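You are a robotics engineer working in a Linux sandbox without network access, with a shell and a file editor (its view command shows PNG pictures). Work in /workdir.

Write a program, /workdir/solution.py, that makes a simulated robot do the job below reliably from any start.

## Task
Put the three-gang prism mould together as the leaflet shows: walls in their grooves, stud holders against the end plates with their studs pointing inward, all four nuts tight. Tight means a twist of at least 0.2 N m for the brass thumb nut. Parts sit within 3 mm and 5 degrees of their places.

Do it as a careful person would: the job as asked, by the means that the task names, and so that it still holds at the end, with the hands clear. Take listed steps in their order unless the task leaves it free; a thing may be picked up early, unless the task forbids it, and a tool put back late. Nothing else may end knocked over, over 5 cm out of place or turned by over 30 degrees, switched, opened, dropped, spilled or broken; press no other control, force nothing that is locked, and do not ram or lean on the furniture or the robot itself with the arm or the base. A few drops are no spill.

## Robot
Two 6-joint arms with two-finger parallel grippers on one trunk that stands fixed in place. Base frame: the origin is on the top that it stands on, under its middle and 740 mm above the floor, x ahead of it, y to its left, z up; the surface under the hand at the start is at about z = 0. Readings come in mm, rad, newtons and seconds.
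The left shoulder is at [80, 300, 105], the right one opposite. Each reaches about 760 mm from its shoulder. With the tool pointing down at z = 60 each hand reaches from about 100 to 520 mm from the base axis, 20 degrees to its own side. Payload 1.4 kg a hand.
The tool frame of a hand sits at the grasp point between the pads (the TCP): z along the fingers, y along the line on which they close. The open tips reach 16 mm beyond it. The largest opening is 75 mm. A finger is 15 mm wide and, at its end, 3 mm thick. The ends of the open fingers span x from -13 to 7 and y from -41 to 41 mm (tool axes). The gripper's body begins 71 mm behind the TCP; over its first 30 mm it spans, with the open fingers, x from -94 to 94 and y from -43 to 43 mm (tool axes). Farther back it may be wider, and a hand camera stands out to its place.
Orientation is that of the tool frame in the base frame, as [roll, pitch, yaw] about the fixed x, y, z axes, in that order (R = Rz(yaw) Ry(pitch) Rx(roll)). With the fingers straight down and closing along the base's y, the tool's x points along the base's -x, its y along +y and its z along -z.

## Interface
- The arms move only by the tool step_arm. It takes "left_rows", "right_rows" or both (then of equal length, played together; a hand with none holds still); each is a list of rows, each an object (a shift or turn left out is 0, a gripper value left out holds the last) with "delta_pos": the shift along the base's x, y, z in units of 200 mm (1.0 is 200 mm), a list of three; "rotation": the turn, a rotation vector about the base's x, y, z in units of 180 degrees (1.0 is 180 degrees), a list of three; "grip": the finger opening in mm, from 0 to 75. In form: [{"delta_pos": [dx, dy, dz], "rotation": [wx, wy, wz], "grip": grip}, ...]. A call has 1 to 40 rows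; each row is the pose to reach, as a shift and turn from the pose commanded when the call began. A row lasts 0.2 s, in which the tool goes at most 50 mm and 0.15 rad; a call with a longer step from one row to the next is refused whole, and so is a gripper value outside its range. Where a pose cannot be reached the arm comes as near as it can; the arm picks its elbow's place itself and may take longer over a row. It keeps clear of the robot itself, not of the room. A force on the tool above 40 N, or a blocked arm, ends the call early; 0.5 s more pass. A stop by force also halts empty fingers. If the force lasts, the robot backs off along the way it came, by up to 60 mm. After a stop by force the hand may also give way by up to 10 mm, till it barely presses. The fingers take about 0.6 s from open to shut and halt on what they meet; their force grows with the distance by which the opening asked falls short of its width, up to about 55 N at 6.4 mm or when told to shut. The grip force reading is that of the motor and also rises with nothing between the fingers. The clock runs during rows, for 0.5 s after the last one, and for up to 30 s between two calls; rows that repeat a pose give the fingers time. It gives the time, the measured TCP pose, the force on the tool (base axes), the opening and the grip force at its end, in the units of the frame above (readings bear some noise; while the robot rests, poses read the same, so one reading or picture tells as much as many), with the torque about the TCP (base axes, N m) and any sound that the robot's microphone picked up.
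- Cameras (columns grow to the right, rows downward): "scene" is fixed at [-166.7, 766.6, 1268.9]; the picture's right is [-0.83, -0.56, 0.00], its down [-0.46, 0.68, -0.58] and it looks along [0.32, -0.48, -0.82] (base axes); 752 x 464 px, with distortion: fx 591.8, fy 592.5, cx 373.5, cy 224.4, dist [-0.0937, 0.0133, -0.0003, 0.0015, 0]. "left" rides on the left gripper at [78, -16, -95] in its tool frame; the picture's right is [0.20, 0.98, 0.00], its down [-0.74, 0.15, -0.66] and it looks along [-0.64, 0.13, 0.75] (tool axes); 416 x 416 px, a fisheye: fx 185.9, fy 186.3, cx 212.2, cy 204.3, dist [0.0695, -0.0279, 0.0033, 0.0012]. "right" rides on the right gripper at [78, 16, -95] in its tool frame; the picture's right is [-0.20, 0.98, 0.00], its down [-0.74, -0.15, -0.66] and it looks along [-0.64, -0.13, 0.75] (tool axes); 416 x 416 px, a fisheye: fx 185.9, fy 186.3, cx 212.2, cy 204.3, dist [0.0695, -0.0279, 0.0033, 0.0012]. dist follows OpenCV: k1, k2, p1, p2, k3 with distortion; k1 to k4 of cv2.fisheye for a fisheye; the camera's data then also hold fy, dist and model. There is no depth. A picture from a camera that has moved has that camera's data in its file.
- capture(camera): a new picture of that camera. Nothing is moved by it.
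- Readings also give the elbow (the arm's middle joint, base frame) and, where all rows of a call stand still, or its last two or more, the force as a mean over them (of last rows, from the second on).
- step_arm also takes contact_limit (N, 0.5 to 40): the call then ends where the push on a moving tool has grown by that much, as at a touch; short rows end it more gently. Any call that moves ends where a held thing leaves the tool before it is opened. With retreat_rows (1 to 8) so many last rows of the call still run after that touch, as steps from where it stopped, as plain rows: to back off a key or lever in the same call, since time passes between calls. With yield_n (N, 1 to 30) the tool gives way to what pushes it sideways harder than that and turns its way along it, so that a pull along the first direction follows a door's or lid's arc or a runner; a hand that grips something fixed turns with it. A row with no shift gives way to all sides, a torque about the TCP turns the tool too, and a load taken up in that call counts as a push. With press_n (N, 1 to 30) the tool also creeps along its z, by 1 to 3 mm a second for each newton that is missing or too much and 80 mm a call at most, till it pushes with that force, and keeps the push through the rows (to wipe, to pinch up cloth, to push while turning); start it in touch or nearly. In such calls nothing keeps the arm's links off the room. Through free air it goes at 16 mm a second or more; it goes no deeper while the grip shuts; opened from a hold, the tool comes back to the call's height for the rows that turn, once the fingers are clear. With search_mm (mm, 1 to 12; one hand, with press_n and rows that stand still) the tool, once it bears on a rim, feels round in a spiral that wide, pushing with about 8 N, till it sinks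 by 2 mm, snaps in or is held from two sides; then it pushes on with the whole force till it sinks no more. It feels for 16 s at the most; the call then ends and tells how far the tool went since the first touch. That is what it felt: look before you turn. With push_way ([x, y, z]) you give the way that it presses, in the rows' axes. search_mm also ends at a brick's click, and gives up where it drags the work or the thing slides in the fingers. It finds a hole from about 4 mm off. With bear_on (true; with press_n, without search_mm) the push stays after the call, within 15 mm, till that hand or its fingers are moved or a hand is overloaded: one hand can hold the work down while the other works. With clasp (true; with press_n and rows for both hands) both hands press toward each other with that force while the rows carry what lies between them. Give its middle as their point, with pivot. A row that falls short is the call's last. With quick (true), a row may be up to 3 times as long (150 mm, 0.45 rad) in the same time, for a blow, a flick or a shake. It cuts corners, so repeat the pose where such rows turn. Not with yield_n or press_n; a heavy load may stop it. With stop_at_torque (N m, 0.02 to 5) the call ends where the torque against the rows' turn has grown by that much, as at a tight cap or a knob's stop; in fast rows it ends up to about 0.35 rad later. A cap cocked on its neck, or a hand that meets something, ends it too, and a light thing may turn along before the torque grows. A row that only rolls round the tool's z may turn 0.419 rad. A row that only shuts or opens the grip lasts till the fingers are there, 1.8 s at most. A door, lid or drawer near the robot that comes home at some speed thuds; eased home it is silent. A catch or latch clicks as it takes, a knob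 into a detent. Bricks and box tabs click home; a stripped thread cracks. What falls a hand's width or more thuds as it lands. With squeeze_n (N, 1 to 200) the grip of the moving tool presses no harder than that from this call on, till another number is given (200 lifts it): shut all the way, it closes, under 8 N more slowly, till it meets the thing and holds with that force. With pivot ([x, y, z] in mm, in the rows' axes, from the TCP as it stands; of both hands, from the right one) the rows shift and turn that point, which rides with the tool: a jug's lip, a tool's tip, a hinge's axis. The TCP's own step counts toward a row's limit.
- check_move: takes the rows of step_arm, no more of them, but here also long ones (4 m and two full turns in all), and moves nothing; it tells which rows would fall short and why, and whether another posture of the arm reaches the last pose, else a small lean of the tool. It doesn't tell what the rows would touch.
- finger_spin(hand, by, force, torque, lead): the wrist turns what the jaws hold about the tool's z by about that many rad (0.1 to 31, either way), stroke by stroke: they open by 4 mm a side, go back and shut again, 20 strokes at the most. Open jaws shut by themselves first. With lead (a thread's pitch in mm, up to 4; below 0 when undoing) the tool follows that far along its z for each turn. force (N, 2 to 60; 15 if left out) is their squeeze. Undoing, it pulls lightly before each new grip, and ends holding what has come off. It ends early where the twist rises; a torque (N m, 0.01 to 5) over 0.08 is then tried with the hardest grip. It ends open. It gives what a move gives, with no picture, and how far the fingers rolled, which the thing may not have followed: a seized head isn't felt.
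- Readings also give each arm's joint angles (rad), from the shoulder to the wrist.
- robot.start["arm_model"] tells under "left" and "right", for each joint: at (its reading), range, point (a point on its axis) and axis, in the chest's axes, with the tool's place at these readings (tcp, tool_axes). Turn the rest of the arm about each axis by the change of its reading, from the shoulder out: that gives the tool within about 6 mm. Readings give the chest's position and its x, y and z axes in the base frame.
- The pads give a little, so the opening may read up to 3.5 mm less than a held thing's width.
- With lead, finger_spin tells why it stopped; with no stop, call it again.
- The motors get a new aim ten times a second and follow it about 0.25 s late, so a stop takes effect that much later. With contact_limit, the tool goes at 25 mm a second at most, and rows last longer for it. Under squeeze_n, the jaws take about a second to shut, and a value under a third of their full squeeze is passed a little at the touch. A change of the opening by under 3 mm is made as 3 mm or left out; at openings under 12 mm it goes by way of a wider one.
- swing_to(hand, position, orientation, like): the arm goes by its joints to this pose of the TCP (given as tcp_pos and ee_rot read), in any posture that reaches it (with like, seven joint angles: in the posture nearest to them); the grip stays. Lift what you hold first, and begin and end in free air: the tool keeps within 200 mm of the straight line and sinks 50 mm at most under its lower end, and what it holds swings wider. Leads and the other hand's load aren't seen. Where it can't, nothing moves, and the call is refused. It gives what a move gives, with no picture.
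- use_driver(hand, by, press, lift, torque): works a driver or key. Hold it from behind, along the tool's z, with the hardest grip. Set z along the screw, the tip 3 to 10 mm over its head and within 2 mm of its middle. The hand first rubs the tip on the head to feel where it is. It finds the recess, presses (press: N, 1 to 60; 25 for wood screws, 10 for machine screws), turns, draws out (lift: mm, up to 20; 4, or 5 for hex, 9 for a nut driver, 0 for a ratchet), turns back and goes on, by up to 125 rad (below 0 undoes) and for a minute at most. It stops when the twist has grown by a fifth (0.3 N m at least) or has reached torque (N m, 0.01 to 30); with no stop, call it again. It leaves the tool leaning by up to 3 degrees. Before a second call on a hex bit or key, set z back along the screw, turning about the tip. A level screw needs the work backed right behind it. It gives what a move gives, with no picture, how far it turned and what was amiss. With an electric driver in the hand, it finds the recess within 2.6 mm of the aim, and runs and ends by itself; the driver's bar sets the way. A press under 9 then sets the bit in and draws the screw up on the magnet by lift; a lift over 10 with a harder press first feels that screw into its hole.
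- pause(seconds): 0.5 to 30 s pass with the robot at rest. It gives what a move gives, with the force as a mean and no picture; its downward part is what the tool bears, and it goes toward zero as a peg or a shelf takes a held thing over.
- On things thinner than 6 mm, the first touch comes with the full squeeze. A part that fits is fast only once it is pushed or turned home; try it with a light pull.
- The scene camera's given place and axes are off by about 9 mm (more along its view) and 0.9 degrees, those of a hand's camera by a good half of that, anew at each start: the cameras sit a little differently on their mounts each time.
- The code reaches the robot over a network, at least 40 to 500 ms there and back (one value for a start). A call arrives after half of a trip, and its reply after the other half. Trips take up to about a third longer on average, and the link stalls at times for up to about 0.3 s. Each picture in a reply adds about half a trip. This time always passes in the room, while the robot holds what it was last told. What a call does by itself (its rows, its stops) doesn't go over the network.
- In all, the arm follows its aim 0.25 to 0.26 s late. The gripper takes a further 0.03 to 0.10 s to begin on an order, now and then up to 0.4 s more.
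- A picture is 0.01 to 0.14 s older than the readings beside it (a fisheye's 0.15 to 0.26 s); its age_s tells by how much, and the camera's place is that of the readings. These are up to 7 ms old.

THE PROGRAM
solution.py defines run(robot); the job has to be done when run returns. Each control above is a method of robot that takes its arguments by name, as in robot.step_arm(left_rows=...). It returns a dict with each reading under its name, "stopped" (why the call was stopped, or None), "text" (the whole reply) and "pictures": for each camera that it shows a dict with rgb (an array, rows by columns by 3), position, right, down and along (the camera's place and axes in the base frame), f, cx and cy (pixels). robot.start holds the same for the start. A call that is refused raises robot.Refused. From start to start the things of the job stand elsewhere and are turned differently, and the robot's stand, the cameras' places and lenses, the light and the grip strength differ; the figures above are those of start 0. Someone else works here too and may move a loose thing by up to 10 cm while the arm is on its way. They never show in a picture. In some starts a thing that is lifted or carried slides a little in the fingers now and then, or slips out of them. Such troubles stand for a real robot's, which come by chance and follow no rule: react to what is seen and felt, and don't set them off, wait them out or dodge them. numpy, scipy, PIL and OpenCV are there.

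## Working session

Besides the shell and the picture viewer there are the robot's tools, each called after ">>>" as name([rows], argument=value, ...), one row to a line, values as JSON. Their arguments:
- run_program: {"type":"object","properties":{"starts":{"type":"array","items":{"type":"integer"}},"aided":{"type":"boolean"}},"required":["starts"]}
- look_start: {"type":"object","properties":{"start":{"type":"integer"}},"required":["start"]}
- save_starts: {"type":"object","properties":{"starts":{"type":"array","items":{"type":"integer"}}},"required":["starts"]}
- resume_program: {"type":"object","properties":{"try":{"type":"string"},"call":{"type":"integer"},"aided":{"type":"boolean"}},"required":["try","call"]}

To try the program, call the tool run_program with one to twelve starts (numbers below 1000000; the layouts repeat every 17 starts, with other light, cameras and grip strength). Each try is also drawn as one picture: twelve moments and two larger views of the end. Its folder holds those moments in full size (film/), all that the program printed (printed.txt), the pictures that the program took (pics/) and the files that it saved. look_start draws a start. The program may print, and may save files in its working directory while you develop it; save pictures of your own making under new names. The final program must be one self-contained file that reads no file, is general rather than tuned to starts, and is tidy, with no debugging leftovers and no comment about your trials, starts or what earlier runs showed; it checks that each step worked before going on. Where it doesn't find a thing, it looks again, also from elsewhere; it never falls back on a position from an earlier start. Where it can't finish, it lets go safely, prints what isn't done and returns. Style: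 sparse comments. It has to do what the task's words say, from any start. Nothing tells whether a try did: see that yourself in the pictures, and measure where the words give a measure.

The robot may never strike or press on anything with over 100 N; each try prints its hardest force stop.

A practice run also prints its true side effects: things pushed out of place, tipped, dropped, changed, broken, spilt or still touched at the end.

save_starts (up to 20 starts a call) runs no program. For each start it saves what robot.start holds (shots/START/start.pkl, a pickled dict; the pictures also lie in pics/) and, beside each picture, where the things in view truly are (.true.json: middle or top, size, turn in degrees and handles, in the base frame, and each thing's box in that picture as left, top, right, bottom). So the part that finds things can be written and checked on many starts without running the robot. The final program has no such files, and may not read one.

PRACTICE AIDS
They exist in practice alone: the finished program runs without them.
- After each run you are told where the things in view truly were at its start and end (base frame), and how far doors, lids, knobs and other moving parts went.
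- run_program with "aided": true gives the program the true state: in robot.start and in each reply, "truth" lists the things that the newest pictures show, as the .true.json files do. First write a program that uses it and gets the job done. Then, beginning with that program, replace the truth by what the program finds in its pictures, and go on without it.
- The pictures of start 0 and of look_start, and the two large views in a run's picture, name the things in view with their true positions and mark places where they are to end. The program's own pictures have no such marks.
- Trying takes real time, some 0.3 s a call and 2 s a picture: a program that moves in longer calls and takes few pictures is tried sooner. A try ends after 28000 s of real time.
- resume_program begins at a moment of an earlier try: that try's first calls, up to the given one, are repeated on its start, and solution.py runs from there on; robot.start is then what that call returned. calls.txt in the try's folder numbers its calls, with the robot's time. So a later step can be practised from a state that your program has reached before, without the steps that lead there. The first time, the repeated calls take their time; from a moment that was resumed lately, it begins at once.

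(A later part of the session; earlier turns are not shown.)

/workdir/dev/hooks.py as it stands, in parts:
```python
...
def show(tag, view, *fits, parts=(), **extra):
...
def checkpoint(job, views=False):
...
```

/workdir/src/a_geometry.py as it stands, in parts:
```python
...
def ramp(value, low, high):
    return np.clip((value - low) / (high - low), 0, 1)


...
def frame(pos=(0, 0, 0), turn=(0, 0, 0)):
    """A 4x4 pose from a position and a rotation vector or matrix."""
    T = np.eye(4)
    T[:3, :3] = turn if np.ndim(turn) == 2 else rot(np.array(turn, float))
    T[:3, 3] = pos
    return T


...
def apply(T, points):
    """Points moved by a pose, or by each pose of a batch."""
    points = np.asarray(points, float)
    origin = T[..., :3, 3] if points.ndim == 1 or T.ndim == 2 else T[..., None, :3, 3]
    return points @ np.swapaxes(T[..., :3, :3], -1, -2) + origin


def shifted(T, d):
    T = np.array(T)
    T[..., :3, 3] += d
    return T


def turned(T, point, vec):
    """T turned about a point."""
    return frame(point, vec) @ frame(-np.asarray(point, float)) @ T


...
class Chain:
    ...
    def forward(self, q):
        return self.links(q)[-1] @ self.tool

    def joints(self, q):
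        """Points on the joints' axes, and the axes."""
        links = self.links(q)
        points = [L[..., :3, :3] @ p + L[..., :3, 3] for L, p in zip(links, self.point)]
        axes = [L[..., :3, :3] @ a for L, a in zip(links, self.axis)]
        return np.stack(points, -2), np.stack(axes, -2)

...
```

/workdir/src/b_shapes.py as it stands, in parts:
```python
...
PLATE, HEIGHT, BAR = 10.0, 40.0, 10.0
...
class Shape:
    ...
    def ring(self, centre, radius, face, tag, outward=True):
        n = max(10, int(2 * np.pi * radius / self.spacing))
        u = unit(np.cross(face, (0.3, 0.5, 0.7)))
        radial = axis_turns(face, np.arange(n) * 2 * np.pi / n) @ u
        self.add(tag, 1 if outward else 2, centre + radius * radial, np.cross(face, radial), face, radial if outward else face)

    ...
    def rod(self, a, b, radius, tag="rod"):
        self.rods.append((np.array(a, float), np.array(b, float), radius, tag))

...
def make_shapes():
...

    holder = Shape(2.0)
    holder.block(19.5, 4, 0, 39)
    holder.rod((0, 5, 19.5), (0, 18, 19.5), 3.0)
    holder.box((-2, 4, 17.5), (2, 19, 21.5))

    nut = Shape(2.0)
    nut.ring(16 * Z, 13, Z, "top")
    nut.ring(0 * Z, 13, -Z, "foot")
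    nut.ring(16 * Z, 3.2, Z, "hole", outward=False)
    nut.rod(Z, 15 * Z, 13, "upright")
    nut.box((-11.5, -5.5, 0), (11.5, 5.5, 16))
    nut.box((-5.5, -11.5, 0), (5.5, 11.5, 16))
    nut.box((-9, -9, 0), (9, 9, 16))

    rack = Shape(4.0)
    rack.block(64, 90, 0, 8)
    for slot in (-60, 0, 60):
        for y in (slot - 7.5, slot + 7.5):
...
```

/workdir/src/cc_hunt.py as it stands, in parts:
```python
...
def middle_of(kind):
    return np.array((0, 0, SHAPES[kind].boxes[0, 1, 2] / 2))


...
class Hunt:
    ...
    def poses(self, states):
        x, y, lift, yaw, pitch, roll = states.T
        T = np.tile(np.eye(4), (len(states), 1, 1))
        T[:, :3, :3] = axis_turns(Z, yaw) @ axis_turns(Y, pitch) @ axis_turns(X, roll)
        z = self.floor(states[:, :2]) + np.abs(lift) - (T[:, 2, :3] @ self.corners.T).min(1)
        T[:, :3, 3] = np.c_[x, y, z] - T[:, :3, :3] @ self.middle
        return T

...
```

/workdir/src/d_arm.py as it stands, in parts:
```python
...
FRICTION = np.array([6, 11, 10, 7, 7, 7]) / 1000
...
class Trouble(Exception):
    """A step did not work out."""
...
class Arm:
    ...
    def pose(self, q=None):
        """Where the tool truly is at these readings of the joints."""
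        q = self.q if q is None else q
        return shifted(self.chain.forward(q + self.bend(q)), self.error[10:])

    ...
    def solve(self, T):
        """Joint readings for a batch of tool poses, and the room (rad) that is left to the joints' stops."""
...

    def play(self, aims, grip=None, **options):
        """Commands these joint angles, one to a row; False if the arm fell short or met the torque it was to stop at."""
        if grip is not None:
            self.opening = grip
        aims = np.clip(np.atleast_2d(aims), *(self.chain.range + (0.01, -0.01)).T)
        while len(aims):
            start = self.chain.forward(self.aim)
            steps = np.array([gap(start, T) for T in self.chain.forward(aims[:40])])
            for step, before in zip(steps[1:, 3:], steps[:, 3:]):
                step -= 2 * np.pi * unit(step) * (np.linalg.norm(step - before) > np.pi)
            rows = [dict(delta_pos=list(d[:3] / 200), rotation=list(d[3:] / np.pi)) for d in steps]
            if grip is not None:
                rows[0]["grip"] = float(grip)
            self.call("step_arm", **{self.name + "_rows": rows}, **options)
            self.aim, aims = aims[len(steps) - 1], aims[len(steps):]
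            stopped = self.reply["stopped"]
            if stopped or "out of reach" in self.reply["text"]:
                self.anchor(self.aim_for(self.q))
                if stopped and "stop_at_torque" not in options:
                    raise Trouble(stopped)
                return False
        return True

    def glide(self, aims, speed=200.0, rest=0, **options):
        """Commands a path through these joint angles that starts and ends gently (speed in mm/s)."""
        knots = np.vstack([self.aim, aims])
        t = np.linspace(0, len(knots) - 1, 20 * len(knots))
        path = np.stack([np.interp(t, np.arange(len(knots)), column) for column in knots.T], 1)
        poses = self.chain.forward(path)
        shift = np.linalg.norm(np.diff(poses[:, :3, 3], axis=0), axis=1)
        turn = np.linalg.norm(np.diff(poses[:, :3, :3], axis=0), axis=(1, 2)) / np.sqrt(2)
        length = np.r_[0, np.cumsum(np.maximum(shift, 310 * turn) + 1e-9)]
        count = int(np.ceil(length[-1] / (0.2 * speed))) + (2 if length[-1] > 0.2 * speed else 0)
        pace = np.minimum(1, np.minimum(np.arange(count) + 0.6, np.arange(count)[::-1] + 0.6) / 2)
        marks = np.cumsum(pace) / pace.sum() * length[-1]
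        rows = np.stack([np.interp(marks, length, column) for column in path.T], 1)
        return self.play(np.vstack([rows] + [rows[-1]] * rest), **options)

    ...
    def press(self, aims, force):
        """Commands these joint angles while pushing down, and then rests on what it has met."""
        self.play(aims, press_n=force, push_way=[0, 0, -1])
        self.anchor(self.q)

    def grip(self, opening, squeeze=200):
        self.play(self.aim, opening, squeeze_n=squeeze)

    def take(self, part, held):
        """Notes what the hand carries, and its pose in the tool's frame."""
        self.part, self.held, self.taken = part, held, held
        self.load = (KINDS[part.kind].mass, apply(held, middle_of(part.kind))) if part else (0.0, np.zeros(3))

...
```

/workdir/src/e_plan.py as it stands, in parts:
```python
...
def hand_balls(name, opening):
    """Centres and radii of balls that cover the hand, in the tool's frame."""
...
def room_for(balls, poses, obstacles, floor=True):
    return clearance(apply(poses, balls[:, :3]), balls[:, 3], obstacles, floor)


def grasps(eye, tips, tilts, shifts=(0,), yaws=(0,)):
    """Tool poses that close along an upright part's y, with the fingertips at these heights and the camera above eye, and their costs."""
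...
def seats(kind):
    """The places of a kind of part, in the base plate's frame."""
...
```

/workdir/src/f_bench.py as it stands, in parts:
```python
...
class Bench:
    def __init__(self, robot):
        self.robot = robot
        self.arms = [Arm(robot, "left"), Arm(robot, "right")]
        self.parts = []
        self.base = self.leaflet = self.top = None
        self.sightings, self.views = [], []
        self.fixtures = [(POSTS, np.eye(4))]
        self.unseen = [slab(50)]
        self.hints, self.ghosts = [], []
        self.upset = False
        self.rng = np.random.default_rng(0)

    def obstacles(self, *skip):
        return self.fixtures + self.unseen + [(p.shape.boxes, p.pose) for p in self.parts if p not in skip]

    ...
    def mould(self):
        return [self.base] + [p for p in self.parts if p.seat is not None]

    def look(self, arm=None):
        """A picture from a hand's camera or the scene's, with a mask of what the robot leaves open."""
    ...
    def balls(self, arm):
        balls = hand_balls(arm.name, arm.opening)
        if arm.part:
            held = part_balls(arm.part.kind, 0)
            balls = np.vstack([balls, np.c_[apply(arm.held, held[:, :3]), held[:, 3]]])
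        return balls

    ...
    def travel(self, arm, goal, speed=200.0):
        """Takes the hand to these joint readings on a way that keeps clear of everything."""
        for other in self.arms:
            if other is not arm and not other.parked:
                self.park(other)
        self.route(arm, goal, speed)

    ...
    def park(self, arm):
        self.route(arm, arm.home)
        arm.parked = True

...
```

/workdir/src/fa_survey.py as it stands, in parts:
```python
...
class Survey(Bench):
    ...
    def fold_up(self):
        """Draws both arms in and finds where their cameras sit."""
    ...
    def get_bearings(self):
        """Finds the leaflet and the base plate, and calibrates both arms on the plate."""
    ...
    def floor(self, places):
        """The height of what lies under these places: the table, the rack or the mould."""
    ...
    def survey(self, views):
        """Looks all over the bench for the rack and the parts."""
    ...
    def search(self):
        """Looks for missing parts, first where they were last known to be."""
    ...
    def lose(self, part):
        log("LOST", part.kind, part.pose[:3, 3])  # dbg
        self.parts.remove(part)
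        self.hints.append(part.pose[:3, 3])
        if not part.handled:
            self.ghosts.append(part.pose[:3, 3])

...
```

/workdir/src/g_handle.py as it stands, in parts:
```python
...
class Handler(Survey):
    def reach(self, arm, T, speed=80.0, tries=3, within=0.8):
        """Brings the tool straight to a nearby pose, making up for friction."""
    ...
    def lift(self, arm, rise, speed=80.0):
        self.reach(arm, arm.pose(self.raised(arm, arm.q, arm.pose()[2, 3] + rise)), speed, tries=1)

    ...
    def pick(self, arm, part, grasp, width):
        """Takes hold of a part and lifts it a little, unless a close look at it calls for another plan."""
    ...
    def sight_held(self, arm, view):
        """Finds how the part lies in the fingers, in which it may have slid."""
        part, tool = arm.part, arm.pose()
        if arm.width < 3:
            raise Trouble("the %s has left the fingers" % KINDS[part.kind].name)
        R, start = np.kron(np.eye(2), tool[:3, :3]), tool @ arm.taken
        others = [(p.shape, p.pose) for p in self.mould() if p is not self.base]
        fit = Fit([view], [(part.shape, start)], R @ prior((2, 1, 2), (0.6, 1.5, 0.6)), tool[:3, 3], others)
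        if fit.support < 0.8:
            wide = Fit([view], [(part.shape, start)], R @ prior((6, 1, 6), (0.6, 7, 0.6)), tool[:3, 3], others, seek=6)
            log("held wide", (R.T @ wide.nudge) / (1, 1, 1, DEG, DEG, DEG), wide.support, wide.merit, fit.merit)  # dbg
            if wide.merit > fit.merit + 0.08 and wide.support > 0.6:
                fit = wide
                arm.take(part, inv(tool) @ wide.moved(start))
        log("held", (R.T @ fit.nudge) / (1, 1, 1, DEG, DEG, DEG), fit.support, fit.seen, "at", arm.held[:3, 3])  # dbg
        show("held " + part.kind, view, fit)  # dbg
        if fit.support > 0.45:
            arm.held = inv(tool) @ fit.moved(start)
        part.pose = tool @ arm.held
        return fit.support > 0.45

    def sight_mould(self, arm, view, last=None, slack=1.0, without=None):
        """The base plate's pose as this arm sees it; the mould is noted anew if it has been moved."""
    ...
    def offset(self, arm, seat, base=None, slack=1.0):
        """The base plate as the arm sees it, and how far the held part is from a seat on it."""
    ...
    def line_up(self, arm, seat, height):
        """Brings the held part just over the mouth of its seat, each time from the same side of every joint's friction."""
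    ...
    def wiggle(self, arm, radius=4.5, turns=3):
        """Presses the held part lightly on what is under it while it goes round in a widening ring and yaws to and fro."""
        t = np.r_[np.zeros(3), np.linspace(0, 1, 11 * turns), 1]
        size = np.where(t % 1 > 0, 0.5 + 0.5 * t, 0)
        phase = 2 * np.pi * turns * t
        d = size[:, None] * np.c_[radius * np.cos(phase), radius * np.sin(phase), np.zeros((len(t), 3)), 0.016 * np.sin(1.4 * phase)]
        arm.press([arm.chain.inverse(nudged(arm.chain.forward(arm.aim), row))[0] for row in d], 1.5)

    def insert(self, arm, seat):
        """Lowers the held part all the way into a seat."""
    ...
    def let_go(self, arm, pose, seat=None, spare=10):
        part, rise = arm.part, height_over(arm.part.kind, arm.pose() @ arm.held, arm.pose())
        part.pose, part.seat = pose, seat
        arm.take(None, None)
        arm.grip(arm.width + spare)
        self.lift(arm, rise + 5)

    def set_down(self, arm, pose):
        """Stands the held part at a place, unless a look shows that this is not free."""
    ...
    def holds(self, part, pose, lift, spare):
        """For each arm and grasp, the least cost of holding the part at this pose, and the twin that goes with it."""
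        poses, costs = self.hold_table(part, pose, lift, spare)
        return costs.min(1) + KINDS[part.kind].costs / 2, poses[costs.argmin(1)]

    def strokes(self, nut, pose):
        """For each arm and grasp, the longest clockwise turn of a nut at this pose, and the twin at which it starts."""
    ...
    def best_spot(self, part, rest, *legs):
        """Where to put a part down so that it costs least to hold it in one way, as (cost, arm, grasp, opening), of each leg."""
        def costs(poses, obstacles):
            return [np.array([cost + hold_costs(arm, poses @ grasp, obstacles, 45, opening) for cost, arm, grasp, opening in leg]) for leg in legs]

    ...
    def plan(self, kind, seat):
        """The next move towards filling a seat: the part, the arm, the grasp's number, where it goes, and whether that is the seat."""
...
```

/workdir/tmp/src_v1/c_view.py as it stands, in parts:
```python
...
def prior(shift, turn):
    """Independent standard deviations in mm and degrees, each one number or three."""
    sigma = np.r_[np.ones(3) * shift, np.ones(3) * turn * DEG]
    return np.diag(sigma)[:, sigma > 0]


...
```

```bash
cd /workdir; cp -r src tmp/src_031; python3 - <<'E'
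import re
def sub(f,a,b,n=1):
    s=open('src/'+f).read(); assert s.count(a)>=1,(f,a); open('src/'+f,'w').write(s.replace(a,b,n))
sub('b_shapes.py','''    nut.ring(0 * Z, 13, -Z, "foot")
    nut.ring(16 * Z, 3.2, Z, "hole", outward=False)
    nut.rod(Z, 15 * Z, 13, "upright")''','''    nut.ring(5.3 * Z, 13, -Z, "foot")
    nut.ring(16 * Z, 2.9, Z, "hole", outward=False)
    nut.rod(6 * Z, 15 * Z, 13, "upright")''')
sub('g_handle.py','''        if fit.support < 0.8:
            wide''','''        if fit.support < 0.75:
            wide''')
sub('g_handle.py','wide.merit > fit.merit + 0.08','wide.merit > fit.merit + 0.1')
# long steps
sub('d_arm.py','''        aims = np.clip(np.atleast_2d(aims), *(self.chain.range + (0.01, -0.01)).T)
        while''','''        knots = np.vstack([self.aim, np.clip(np.atleast_2d(aims), *(self.chain.range + (0.01, -0.01)).T)])
        counts = 1 + (self.strides(knots) / (128 if options.get("quick") else 43)).astype(int)
        aims = np.vstack([np.linspace(a, b, count + 1)[1:] for a, b, count in zip(knots, knots[1:], counts)])
        while''')
sub('d_arm.py','''        poses = self.chain.forward(path)
        shift = np.linalg.norm(np.diff(poses[:, :3, 3], axis=0), axis=1)
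        turn = np.linalg.norm(np.diff(poses[:, :3, :3], axis=0), axis=(1, 2)) / np.sqrt(2)
        length = np.r_[0, np.cumsum(np.maximum(shift, 310 * turn) + 1e-9)]
''','''        length = np.r_[0, np.cumsum(self.strides(path) + 1e-9)]
''')
sub('d_arm.py','''    def play(self, aims''','''    def strides(self, path):
        """The length of each step of a path: its shift in mm, or a like measure of its turn."""
        steps = np.diff(self.chain.forward(path), axis=0)
        return np.maximum(np.linalg.norm(steps[:, :3, 3], axis=1), 219 * np.linalg.norm(steps[:, :3, :3], axis=(1, 2)))

    def play(self, aims''')
# setbacks vary the plan
sub('f_bench.py','''        self.upset = False
''','''        self.upset, self.setbacks = False, 0
''')
sub('g_handle.py','''        return costs.min(1) + KINDS[part.kind].costs / 2, poses[costs.argmin(1)]''',
'''        whim = self.setbacks * (self.rng.random() + self.rng.random((2, 1)) + self.rng.random(costs[:, 0].shape))
        return costs.min(1) + KINDS[part.kind].costs / 2 + whim, poses[costs.argmin(1)]''')
sub('g_handle.py','''        """For each arm and grasp, the least cost of holding the part at this pose, and the twin that goes with it."""''',
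'''        """For each arm and grasp, the least cost of holding the part at this pose, varied after setbacks, and the twin that goes with it."""''')
E
cat > src/h_job.py <<'E'


# ---------------------------------------------------------------- the job

# Torques at the hand (N m); both leave a margin over the nuts' 0.2 N m for the friction of the joints.
TIGHT, FIRM = 0.45, 0.35
LOOSE_HOLDER = frame((0, 10, 0))


class Stuck(Exception):
    """The job cannot go on."""


class Job(Handler):
    def place(self, arm, goal):
        """Puts the held part into its seat, given in the base plate's frame."""
        part = arm.part
        if part.kind == "nut":
            self.start_thread(arm, goal)
            return
        base, grasp = self.insert(arm, goal), inv(arm.held)
        if part.kind == "holder":
            self.let_go(arm, self.base.pose @ goal, spare=6)
            self.pinch(arm, part, goal @ inv(LOOSE_HOLDER), grasp, base)
        else:
            self.let_go(arm, self.base.pose @ goal, goal)
        self.inspect(arm, part, base)

    def inspect(self, arm, part, base):
        """Checks by a look that a part that has been let go lies in its seat."""
        view = self.look(arm)
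        base = self.sight_mould(arm, view, base, without=part)
        T, others = base @ part.seat, [(p.shape, base @ inv(self.base.pose) @ p.pose) for p in self.mould() if p is not part]
        fit = Fit([view], [(part.shape, T)], prior(1, 0.5), apply(T, middle_of(part.kind)), others)
        show("inspect", view, fit)  # dbg
        log("INSPECT", part.kind, fit.nudge[:3], fit.nudge[3:] / DEG, fit.support, fit.seen)  # dbg
        if fit.seen > 20 and fit.support < 0.3 or np.linalg.norm(fit.nudge[:3]) > 5:
            self.lose(part)
            raise Trouble("the %s does not lie in its seat" % KINDS[part.kind].name)

    def pinch(self, arm, holder, seat, grasp, base):
        """Draws a holder that stands in its bay against the end plate, by gripping both."""
        tool = seat @ frame((0, -2, 0)) @ grasp
        arm.grip(44)
        for _ in range(2):
            self.reach(arm, shifted(base @ tool, 38 * Z), tries=2)
            base = self.sight_mould(arm, self.look(arm), base)
            self.reach(arm, base @ tool, within=1.5)
            arm.grip(0)
            log("PINCH", arm.width)  # dbg
            snug = 20 < arm.width < 22.8
            arm.grip(arm.width + 12 if snug else 44)
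            self.lift(arm, 40)
            if snug:
                holder.pose, holder.seat = self.base.pose @ seat, seat
                return
        self.lose(holder)
        raise Trouble("a stud holder does not sit against its end plate")

    # ------------------------------------------------------------ nuts

    def arc(self, arm, nut, tool, axis, span):
        """Commands that screw the tool clockwise about an upright axis, as far as there is room, and the lead that friction asks for."""
        turns = np.linspace(0, span, int(span / 0.36) + 2)
        tools = np.array([shifted(turned(tool, axis, -Z * turn), -Z * turn / (2 * np.pi)) for turn in turns])
        path, room = arm.solve(tools)
        free = (room > 0.06) & (room_for(hand_balls(arm.name, 26), tools, self.obstacles(nut, *self.mould())) > 0)
        path = path[:max(2, np.argmin(np.r_[free[1:], False]) + 1)]
        return path, 0.8 * FRICTION * np.sign(np.gradient(path, axis=0))

    def start_thread(self, arm, seat):
        """Sets the held nut on its stud and turns it until a light pull shows that the thread has caught."""
        nut, depth = arm.part, KINDS["nut"].depth
        for attempt in range(4):
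            base, d = self.line_up(arm, seat, depth)
            self.wiggle(arm, 2.5, 2)
            base, d = self.offset(arm, seat, base)
            log("RESULT nut", attempt, d[:3], d[3:] / DEG)  # dbg
            if np.linalg.norm(d[:2]) < 3 and d[2] < depth + 1 + attempt:
                path, lead = self.arc(arm, nut, shifted(arm.pose(), -1.3 * Z), apply(arm.pose() @ arm.held, middle_of("nut")), 3.1)
                arm.play(np.vstack([path + lead, path[-1]]), quick=True)
                low, rest = arm.pose()[2, 3], arm.aim
                up = arm.solve(shifted(arm.pose(), 6 * Z))[0]
                arm.play([up + FRICTION * np.sign(up - arm.q)] * 2)
                log("PULL", arm.pose()[2, 3] - low, arm.force, len(path))  # dbg
                if arm.pose()[2, 3] - low < 3:
                    arm.play([rest] * 2)
                    self.let_go(arm, self.base.pose @ seat, seat, 16)
                    return
            self.lift(arm, 18, 50)
        raise Trouble("a thumb nut does not catch its thread")

    def nut_height(self, arm, nut, base):
        """The base plate as the arm sees it, and how far a nut on its stud is over the clamp bar."""
        view = self.look(arm)
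        base = self.sight_mould(arm, view, base, without=nut)
        T = shifted(base @ nut.seat, 3 * Z)
        fit = Fit([view], [(nut.shape, T)], prior((0.3, 0.3, 3), 0), T[:3, 3], seek=4)
        show("nut", view, fit)  # dbg
        log("nut height", fit.nudge[:3] + (0, 0, 3), fit.support, fit.seen)  # dbg
        if fit.support < 0.45:
            self.lose(nut)
            raise Trouble("a thumb nut is not on its stud")
        return base, fit.nudge[2] + 3

    def twist(self, arm, axis):
        """The torque (N m) that the hand meets about an upright axis."""
        return arm.reply[arm.name + "_torque"][2] + np.cross(arm.pose()[:3, 3] - axis, arm.force)[2] / 1000

    def snug(self, arm, axis):
        """Turns a nut in small steps with a hard grip; True if it takes the wanted torque."""
        arm.grip(0)
        tool, aim, angle, twists = arm.pose(), arm.aim - arm.q, 0.0, [0.0]
        while angle < 0.5 and twists[-1] < TIGHT:
            angle += 0.04 + 0.06 * ramp(twists[-1], 0.35, 0.1)
            arm.play([arm.solve(turned(tool, axis, -Z * angle))[0] + aim] * 2)
            twists.append(self.twist(arm, axis))
        log("SNUG", angle, np.array(twists), gap(tool, arm.pose())[5], arm.force, arm.width, arm.reply[arm.name + "_grasp_force"])  # dbg
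        return max(twists) > FIRM and sorted(twists)[-2] > 0.7 * FIRM

    def tighten(self, nut, down=False):
        """Runs a nut down stroke by stroke, unless it is down, and makes it tight."""
        K = KINDS["nut"]
        spans, starts = self.strokes(nut, nut.pose)
        a, g = np.unravel_index(np.argmax(spans - K.costs + self.setbacks * self.rng.random(spans.shape) * (spans > 1)), spans.shape)
        arm, span, tool = self.arms[a], spans[a, g], inv(self.base.pose) @ starts[a, g] @ K.grasps[g]
        log("TIGHTEN", arm.name, span, K.grasps[g][:3, 2])  # dbg
        if span < 0.5:
            raise Trouble("a thumb nut is out of reach")
        arm.grip(44, 20)
        self.travel(arm, arm.solve(shifted(self.base.pose @ tool, 36 * Z))[0])
        base, height = self.nut_height(arm, nut, None)
        for stroke in range(int(60 / span) + 4):
            if stroke % 5 == 0 or down:
                self.reach(arm, shifted(base @ tool, Z * max(height, 0)), tries=2)
                base, height = self.nut_height(arm, nut, base)
            axis, start = (base @ nut.seat)[:3, 3], shifted(base @ tool, Z * max(height, 0))
            if down and height < 2.5:
                self.reach(arm, start, tries=2)
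                nut.tight = self.snug(arm, axis)
                arm.grip(44, 20)
                if nut.tight:
                    self.lift(arm, 36)
                    return
                self.reach(arm, start, 200, tries=1)
            path, lead = self.arc(arm, nut, start, axis, span)
            arm.play(arm.aim, 0)
            if not 22 < arm.width < 27:
                raise Trouble("the fingers missed a thumb nut")
            down = not arm.play(np.vstack([(path + lead)[1:], (path + lead)[-1]]), quick=True, stop_at_torque=0.15)
            log("STROKE", stroke, down, height, self.twist(arm, axis), arm.force, arm.width, len(path))  # dbg
            done = np.argmin(np.abs(path - arm.q).sum(1))
            arm.play(np.vstack([arm.aim, arm.aim, (path - lead)[done::-1]]), 44, quick=True)
            height -= span / (2 * np.pi) * done / (len(path) - 1)
        raise Trouble("a thumb nut does not get tight")

    # ------------------------------------------------------------ the order of work, and what is done about troubles

    def occupant(self, kind, seat):
        return next((p for p in self.parts if p.kind == kind and p.seat is not None and
                     np.linalg.norm(apply(p.seat, middle_of(kind)) - apply(seat, middle_of(kind))) < 5), None)

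    def filled(self, kind, seat):
        part = self.occupant(kind, seat)
        return part is not None and (part.tight or kind != "nut")

    def advance(self, kind, seat, down=False):
        """Makes one move towards filling a seat."""
        if self.occupant(kind, seat):
            self.tighten(self.occupant(kind, seat), down)
            return
        seat = seat @ LOOSE_HOLDER if kind == "holder" else seat
        move = self.plan(kind, seat)
        for _ in range(2):
            if not move:
                self.parts = [p for p in self.parts if p.kind not in KINDS or p.seat is not None]
                self.survey([])
                move = self.plan(kind, seat)
        if not move:
            raise Stuck("there is no %s in sight that can be brought to its place" % KINDS[kind].name)
        part, arm, g, goal, final = move
        goal = inv(self.base.pose) @ goal if final else goal
        self.pick(arm, part, KINDS[kind].grasps[g], KINDS[kind].widths[g])
        if arm.part and final:
            self.place(arm, goal)
        elif arm.part:
            self.set_down(arm, goal)
        elif self.hints:
            self.search()

    def clear_hands(self):
        """Lifts the hands out of wherever they are, and stands down what they hold."""
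        for arm in self.arms:
            if arm.part and arm.width < 3:
                arm.part.pose = arm.pose() @ arm.held
                self.lose(arm.part)
                arm.take(None, None)
            if not arm.part and arm.opening < arm.width - 3:
                arm.grip(arm.width + 10)
            if not arm.parked:
                low = apply(arm.pose(), self.balls(arm)[:, :3])[:, 2].min()
                self.lift(arm, max((85 if self.floor(arm.pose()[None, :2, 3])[0] >= PLATE else 55) - low, 5), 50)
            if arm.part:
                rest = ON_BACK if arm.part.kind == "holder" and abs(arm.held[2, 1]) > 0.85 else np.eye(4)
                grasp = inv(arm.held)
                under = max(2 - room_for(hand_balls(arm.name, arm.width + 10), (rest @ grasp)[None], [])[0], 0)
                spot = self.best_spot(arm.part, rest, [(0, arm, shifted(grasp, under * rest[2, :3]), arm.width + 10)])[1]
                if spot is None:
                    raise Trouble("there is no place to put the %s down" % KINDS[arm.part.kind].name)
                self.set_down(arm, spot)

    def persist(self, step, done, tries):
        """Repeats a step until it is done, getting clear after each trouble."""
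        trouble, self.setbacks = Trouble("a step does not come to an end"), 0
        for _ in range(tries):
            if done():
                return
            try:
                if self.upset and self.top:
                    self.clear_hands()
                    if self.hints:
                        self.search()
                self.upset = False
                step()
            except Trouble as caught:
                trouble, self.upset, self.setbacks = caught, True, self.setbacks + 1
                log("TROUBLE", caught)  # dbg
            checkpoint(self) if self.top else 0  # dbg
        if not done():
            raise Stuck(trouble)

    def prepare(self):
        self.fold_up()
        self.get_bearings()
        self.survey(self.views[:])

    def assemble(self):
        for kind in KINDS:
            for seat in seats(kind):
                self.persist(lambda: self.advance(kind, seat), lambda: self.filled(kind, seat), 16)
        # Drawing down one end of a bar may ease the nut at its other end.
        for seat in seats("nut")[::2]:
            self.occupant("nut", seat).tight = False
            self.persist(lambda: self.advance("nut", seat, True), lambda: self.filled("nut", seat), 6)

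    def withdraw(self):
        """Leaves both hands empty and clear of the work."""
        for _ in range(3):
            try:
                if self.top:
                    self.clear_hands()
                for arm in sorted(self.arms, key=lambda arm: arm.parked):
                    self.park(arm)
                return
            except Trouble:
                continue
        for arm in self.arms:
            if arm.part:
                for _ in range(2):
                    arm.press([arm.aim] * 30, 3)
                self.let_go(arm, arm.pose() @ arm.held)

    def work(self):
        try:
            self.persist(self.prepare, lambda: self.top and not self.unseen, 3)
            self.assemble()
        except Stuck as reason:
            print("The mould is not finished: %s." % reason)
            for kind in KINDS:
                count = sum(not self.filled(kind, seat) for seat in seats(kind))
                if count:
                    print("Not in place%s: %d x %s" % (" and tight" * (kind == "nut"), count, KINDS[kind].name))
        else:
            print("The mould is put together and its four nuts are tight.")
        try:
            self.withdraw()
        except Trouble as trouble:
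            print("The hands are not clear: %s." % trouble)


def run(robot):
    Job(robot).work()
E
cat > dev/build.py <<'E'
import glob,sys
head='''"""Puts the three-gang prism mould together.

The arms are calibrated on the base plate, the bench is surveyed with the hand cameras, and each part is then picked,
lined up and set in by fitting its edges to close pictures. The order is end plates, walls, stud holders, bars, nuts.
"""
'''
body=''.join(l for f in sorted(glob.glob('/workdir/src/*.py')) for l in open(f) if not l.rstrip().endswith('# dbg'))
open(sys.argv[1] if len(sys.argv)>1 else '/workdir/solution.py','w').write(head+body)
E
python3 dev/build.py tmp/final.py; python3 -m pyflakes tmp/final.py 2>&1 | head; python3 -c "exec(open('tmp/final.py').read())"; wc tmp/final.py; cat dev/pre.py; grep -n "def mould" -A2 src/f_bench.py
```

```text
python3.13: No module named pyflakes
  2204  14482 114676 tmp/final.py
import os; os.environ["OMP_NUM_THREADS"]=os.environ["OPENBLAS_NUM_THREADS"]="1"
import sys,pickle,time,glob,json; sys.path.insert(0,'/workdir/dev')
from load import load; load(globals())
exec(open('/workdir/dev/viz.py').read())
np.set_printoptions(precision=2,suppress=True,linewidth=200)
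def nominal(n):
    s=1 if n=='right' else -1
    al=unit(np.array([-.643,-.133*s,.7545])); ri=unit(np.array([-.203*s,.979,0])); ri=unit(ri-al*(al@ri))
    return frame((78,16*s,-95),np.stack([ri,np.cross(al,ri),al],1))
def readpose(o,n): return frame(o[n+'_tcp_pos'],Rotation.from_euler('xyz',o[n+'_ee_rot']).as_matrix())
def fit_mount(pics,n):
    p=dict(pics[0]); p['rgb']=np.mean([q['rgb'] for q in pics],0); v=View(p); v.pose=nominal(n)
    f=Fit([v],[(finger_shape(75),np.eye(4))],prior(4.5,.3),(0,0,0),seek=6)
    return inv(f.moved(np.eye(4)))@nominal(n),f
40:    def mould(self):
41-        return [self.base] + [p for p in self.parts if p.seat is not None]
42-
```

>>> run_program(starts=[37,38,39,40])

```text
start 37: the program ran to its end; ended at 1551 s after 866 calls; force stops 0; side effects: none; picture: runs/032_start37/film.png
truly, at the start (base frame, mm): studded base plate middle [385.0, -78.0, 34.0], turned -84.0 degrees; grooved end plate middle [397.0, 420.0, 20.0], turned 52.0 degrees; grooved end plate middle [231.0, 317.0, 20.0], turned 84.0 degrees; mould wall middle [217.0, 189.0, 20.0], turned -82.0 degrees; mould wall middle [288.0, 167.0, 20.0], turned -108.0 degrees; mould wall middle [361.0, 164.0, 20.0], turned -85.0 degrees; mould wall middle [531.0, 253.0, 20.0], turned -120.0 degrees; brass stud holder middle [304.0, -280.0, 28.0], turned -88.0 degrees; brass stud holder middle [306.0, -340.0, 28.0], turned -88.0 degrees; brass stud holder middle [307.0, -400.0, 28.0], turned -88.0 degrees; brass stud holder middle [376.0, -263.0, 28.0], turned 92.0 degrees; brass stud holder middle [377.0, -323.0, 28.0], turned 92.0 degrees; brass stud holder middle [435.0, -348.0, 12.0], turned 160.0 degrees; blue clamp bar middle [443.0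, -501.0, 5.0], turned -92.0 degrees; blue clamp bar middle [182.0, -573.0, 5.0], turned 7.0 degrees; brass thumb nut middle [137.0, -57.0, 8.0], turned -148.0 degrees
truly, at the end (base frame, mm): studded base plate middle [386.0, -78.0, 34.0], turned -84.0 degrees; grooved end plate middle [375.0, 17.0, 30.0], turned 96.0 degrees; grooved end plate middle [396.0, -173.0, 30.0], turned -84.0 degrees; mould wall middle [411.0, -75.0, 30.0], turned -84.0 degrees; mould wall middle [460.0, -69.0, 30.0], turned -84.0 degrees; mould wall middle [361.0, -81.0, 30.0], turned -84.0 degrees; mould wall middle [311.0, -86.0, 30.0], turned 96.0 degrees; brass stud holder middle [427.0, 2.0, 30.0], turned -84.0 degrees; brass stud holder middle [377.0, -2.0, 30.0], turned -84.0 degrees; brass stud holder middle [328.0, -7.0, 30.0], turned -84.0 degrees; brass stud holder middle [441.0, -122.0, 20.0], turned 97.0 degrees; brass stud holder middle [444.0, -148.0, 30.0], turned 96.0 degrees; brass stud holder middle [394.0, -155.0, 30.0], turned 96.0 degrees; blue clamp bar middle [443.0, -501.0, 5.0], turned -92.0 degrees; blue clamp bar middle [182.0, -573.0, 5.0], turned 7.0 degrees; brass thumb nut middle [137.0, -57.0, 8.0], turned -148.0 degrees
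The mould is not finished: there is no stud holder in sight that can be brought to its place.
Not in place: 1 x stud holder
Not in place: 2 x clamp bar
Not in place and tight: 4 x thumb nut

start 38: the program ran to its end; ended at 1984 s after 936 calls; force stops 0; side effects: none; picture: runs/032_start38/film.png
truly, at the start (base frame, mm): studded base plate middle [323.0, -59.0, 34.0], turned -88.0 degrees; grooved end plate middle [267.0, 428.0, 20.0], turned -44.0 degrees; grooved end plate middle [248.0, 313.0, 20.0], turned 88.0 degrees; mould wall middle [190.0, 152.0, 20.0], turned -85.0 degrees; mould wall middle [274.0, 177.0, 20.0], turned -86.0 degrees; mould wall middle [318.0, 183.0, 20.0], turned -88.0 degrees; mould wall middle [403.0, 184.0, 20.0], turned -80.0 degrees; brass stud holder middle [315.0, -251.0, 28.0], turned -114.0 degrees; brass stud holder middle [291.0, -306.0, 28.0], turned -114.0 degrees; brass stud holder middle [267.0, -360.0, 28.0], turned -114.0 degrees; brass stud holder middle [387.0, -266.0, 28.0], turned 66.0 degrees; brass stud holder middle [363.0, -321.0, 28.0], turned 66.0 degrees; brass stud holder middle [338.0, -376.0, 28.0], turned 66.0 degrees; blue clamp bar middle [234.0, -616.0, 5.0], turned 103.0 degrees; blue clamp bar middle [155.0, -490.0, 5.0], turned -108.0 degrees; brass thumb nut middle [96.0, 75.0, 8.0], turned -20.0 degrees
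truly, at the end (base frame, mm): studded base plate middle [323.0, -59.0, 34.0], turned -88.0 degrees; grooved end plate middle [327.0, -154.0, 30.0], turned -88.0 degrees; grooved end plate middle [320.0, 36.0, 30.0], turned 92.0 degrees; mould wall middle [399.0, -55.0, 30.0], turned -88.0 degrees; mould wall middle [348.0, -58.0, 30.0], turned -88.0 degrees; mould wall middle [299.0, -60.0, 30.0], turned -88.0 degrees; mould wall middle [248.0, -62.0, 30.0], turned -88.0 degrees; brass stud holder middle [271.0, -12.0, 20.0], turned -88.0 degrees; brass stud holder middle [321.0, 17.0, 30.0], turned -88.0 degrees; brass stud holder middle [371.0, 18.0, 30.0], turned -88.0 degrees; brass stud holder middle [375.0, -131.0, 30.0], turned 92.0 degrees; brass stud holder middle [271.0, 16.0, 30.0], turned -88.0 degrees; brass stud holder middle [326.0, -135.0, 30.0], turned 92.0 degrees; blue clamp bar middle [234.0, -616.0, 5.0], turned 103.0 degrees; blue clamp bar middle [155.0, -490.0, 5.0], turned -108.0 degrees; brass thumb nut middle [96.0, 75.0, 8.0], turned -20.0 degrees
The mould is not finished: there is no stud holder in sight that can be brought to its place.
Not in place: 1 x stud holder
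Not in place: 2 x clamp bar
Not in place and tight: 4 x thumb nut

start 39: the program ran to its end; ended at 2026 s after 1078 calls; force stops 0; side effects: none; picture: runs/032_start39/film.png
truly, at the start (base frame, mm): studded base plate middle [366.0, -35.0, 34.0], turned -89.0 degrees; grooved end plate middle [298.0, 498.0, 20.0], turned 120.0 degrees; grooved end plate middle [415.0, 410.0, 20.0], turned 88.0 degrees; mould wall middle [187.0, 226.0, 20.0], turned -102.0 degrees; mould wall middle [297.0, 248.0, 20.0], turned -101.0 degrees; mould wall middle [370.0, 248.0, 20.0], turned -95.0 degrees; mould wall middle [466.0, 208.0, 20.0], turned -103.0 degrees; brass stud holder middle [311.0, -225.0, 28.0], turned -94.0 degrees; brass stud holder middle [307.0, -285.0, 28.0], turned -94.0 degrees; brass stud holder middle [303.0, -344.0, 28.0], turned -94.0 degrees; brass stud holder middle [384.0, -215.0, 28.0], turned 86.0 degrees; brass stud holder middle [380.0, -275.0, 28.0], turned 86.0 degrees; brass stud holder middle [410.0, -345.0, 20.0], turned 162.0 degrees; blue clamp bar middle [253.0, -431.0, 5.0], turned 96.0 degrees; blue clamp bar middle [275.0, -538.0, 5.0], turned -125.0 degrees; brass thumb nut middle [266.0, 122.0, 8.0], turned 89.0 degrees
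truly, at the end (base frame, mm): studded base plate middle [366.0, -35.0, 34.0], turned -89.0 degrees; grooved end plate middle [364.0, 60.0, 30.0], turned 91.0 degrees; grooved end plate middle [368.0, -130.0, 30.0], turned -89.0 degrees; mould wall middle [341.0, -35.0, 30.0], turned -89.0 degrees; mould wall middle [391.0, -34.0, 30.0], turned -89.0 degrees; mould wall middle [441.0, -33.0, 30.0], turned -89.0 degrees; mould wall middle [291.0, -36.0, 30.0], turned 91.0 degrees; brass stud holder middle [315.0, 41.0, 30.0], turned -89.0 degrees; brass stud holder middle [365.0, 40.0, 30.0], turned -88.0 degrees; brass stud holder middle [367.0, -111.0, 30.0], turned 91.0 degrees; brass stud holder middle [418.0, -110.0, 30.0], turned 91.0 degrees; brass stud holder middle [317.0, -113.0, 30.0], turned 91.0 degrees; blue clamp bar middle [367.0, -131.0, 55.0], turned 91.0 degrees; blue clamp bar middle [365.0, 60.0, 55.0], turned -89.0 degrees; brass thumb nut middle [314.0, 59.0, 68.0], turned 38.0 degrees; brass thumb nut middle [414.0, 61.0, 68.0], turned 34.0 degrees
The mould is put together and its four nuts are tight.

start 40: the program ran to its end; ended at 1806 s after 993 calls; force stops 0; side effects: none; picture: runs/032_start40/film.png
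truly, at the start (base frame, mm): studded base plate middle [386.0, -104.0, 34.0], turned -93.0 degrees; grooved end plate middle [445.0, 369.0, 20.0], turned -120.0 degrees; grooved end plate middle [240.0, 296.0, 20.0], turned 73.0 degrees; mould wall middle [224.0, 118.0, 20.0], turned 107.0 degrees; mould wall middle [314.0, 138.0, 20.0], turned -85.0 degrees; mould wall middle [354.0, 158.0, 20.0], turned -94.0 degrees; mould wall middle [527.0, 148.0, 20.0], turned 29.0 degrees; brass stud holder middle [325.0, -323.0, 28.0], turned -104.0 degrees; brass stud holder middle [310.0, -382.0, 28.0], turned -104.0 degrees; brass stud holder middle [295.0, -440.0, 28.0], turned -104.0 degrees; brass stud holder middle [398.0, -327.0, 28.0], turned 76.0 degrees; brass stud holder middle [383.0, -385.0, 28.0], turned 76.0 degrees; brass stud holder middle [368.0, -443.0, 28.0], turned 76.0 degrees; blue clamp bar middle [320.0, -557.0, 5.0], turned 105.0 degrees; blue clamp bar middle [337.0, -644.0, 5.0], turned 93.0 degrees; brass thumb nut middle [198.0, 0.0, 8.0], turned 5.0 degrees
truly, at the end (base frame, mm): studded base plate middle [386.0, -104.0, 34.0], turned -93.0 degrees; grooved end plate middle [382.0, -199.0, 30.0], turned -93.0 degrees; grooved end plate middle [391.0, -8.0, 30.0], turned 87.0 degrees; mould wall middle [462.0, -107.0, 30.0], turned 87.0 degrees; mould wall middle [412.0, -105.0, 30.0], turned -93.0 degrees; mould wall middle [361.0, -102.0, 30.0], turned -93.0 degrees; mould wall middle [312.0, -100.0, 30.0], turned -93.0 degrees; brass stud holder middle [382.0, -181.0, 30.0], turned 87.0 degrees; brass stud holder middle [384.0, -153.0, 20.0], turned 88.0 degrees; brass stud holder middle [433.0, -182.0, 30.0], turned 87.0 degrees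; blue clamp bar middle [320.0, -557.0, 5.0], turned 105.0 degrees; blue clamp bar middle [337.0, -644.0, 5.0], turned 93.0 degrees; brass thumb nut middle [198.0, 0.0, 8.0], turned 5.0 degrees; brass thumb nut middle [207.0, -273.0, 8.0], turned -74.0 degrees; slotted parts board middle [346.0, -384.0, 9.0], turned -105.0 degrees
The mould is not finished: there is no stud holder in sight that can be brought to its place.
Not in place: 1 x stud holder
Not in place: 2 x clamp bar
Not in place and tight: 4 x thumb nut
```

```bash
cd /workdir; awk 'NR%3==2' tmp/load.txt | awk 'NR%6==0' | head -30; awk 'NR%3==0' tmp/load.txt | awk 'NR%10==0'|head; for s in 37 38 39 40; do echo == $s; grep -E "TROUBLE|STOPPED|LOST|MOVED|cpu" runs/032_start$s/log.txt | cut -c1-150; done
```

```text
1.85 0.96 0.37 2/144 5941
0.13 0.45 0.33 2/142 5972
0.06 0.21 0.25 2/143 6004
0.15 0.19 0.23 2/141 6034
0.31 0.21 0.21 1/144 6067
0.55 0.30 0.23 2/142 6098
0.35 0.50 0.36 1/141 6140
0.06 0.22 0.27 2/132 6190
0.01 0.07 0.18 2/128 6220
0.00 0.04 0.13 2/128 6250
Mem:            3984        2662        1181          13         368        1322
Mem:            3984        2667        1192          13         356        1317
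Mem:            3984        2677        1200          13         341        1307
Mem:            3984        2099        1773          13         348        1885
Mem:            3984         912        3113          13         165        3071
Mem:            3984         912        3125          13         141        3072
== 37
[489 818s] TROUBLE the stud holder does not go in
[585 985s] TROUBLE the stud holder does not go in
[636 1057s] LOST holder [ 464.13 -144.39   10.  ]
[636 1057s] TROUBLE a stud holder does not sit against its end plate
[866 1551s] END cpu 184.98 real 2170.76
== 38
[454 863s] LOST holder [279.23   9.74  10.  ]
[454 863s] TROUBLE a stud holder does not sit against its end plate
[599 1126s] TROUBLE the stud holder does not go in
[688 1266s] TROUBLE the stud holder cannot be set in as it is held
[831 1672s] LOST holder [280.73 -17.67  10.  ]
[936 1984s] END cpu 207.29 real 2534.78
== 39
[256 532s] MOULD MOVED [-3.12  6.29 -5.32  0.01  0.02 -0.  ]
[266 550s] MOULD MOVED [ 3.35 -6.99  0.67 -0.02  0.01 -0.  ]
[281 570s] STOPPED stopped in row 5 (left hand): the held thing left the tool; the commanded pose is now the measured one
[282 572s] TROUBLE stopped in row 5 (left hand): the held thing left the tool; the commanded pose is now the measured one
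[282 572s] LOST wall [462.37 210.64 121.64]
[582 1059s] LOST bar [ 262.02 -539.99    0.  ]
[726 1344s] STOPPED stopped in row 3 (left hand): the torque grew by the amount asked; the commanded pose is now the measured one
[835 1564s] STOPPED stopped in row 4 (left hand): the torque grew by the amount asked; the commanded pose is now the measured one
[928 1752s] STOPPED stopped in row 3 (right hand): the torque grew by the amount asked; the commanded pose is now the measured one
[1025 1945s] STOPPED stopped in row 3 (right hand): the torque grew by the amount asked; the commanded pose is now the measured one
[1078 2026s] END cpu 127.61 real 3695.36
== 40
[141 300s] TROUBLE there is no free way for the left hand
[160 326s] TROUBLE there is no free way for the left hand
[298 565s] TROUBLE the wall does not go in
[648 1097s] TROUBLE the stud holder does not go in
[667 1122s] STOPPED stopped in row 7 (right hand): the held thing left the tool; the commanded pose is now the measured one
[668 1123s] TROUBLE stopped in row 7 (right hand): the held thing left the tool; the commanded pose is now the measured one
[668 1123s] LOST holder [ 227.86 -120.26   25.35]
[755 1246s] LOST holder [ 376.61 -174.36   10.  ]
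[755 1246s] TROUBLE a stud holder does not sit against its end plate
[800 1310s] LOST holder [ 368.96 -149.24   14.71]
[859 1444s] LOST holder [344.26 -14.88  49.66]
[859 1444s] TROUBLE the stud holder is not where it was
[895 1527s] LOST holder [ 372.92 -163.88   12.97]
[993 1806s] END cpu 217.04 real 2489.55
```

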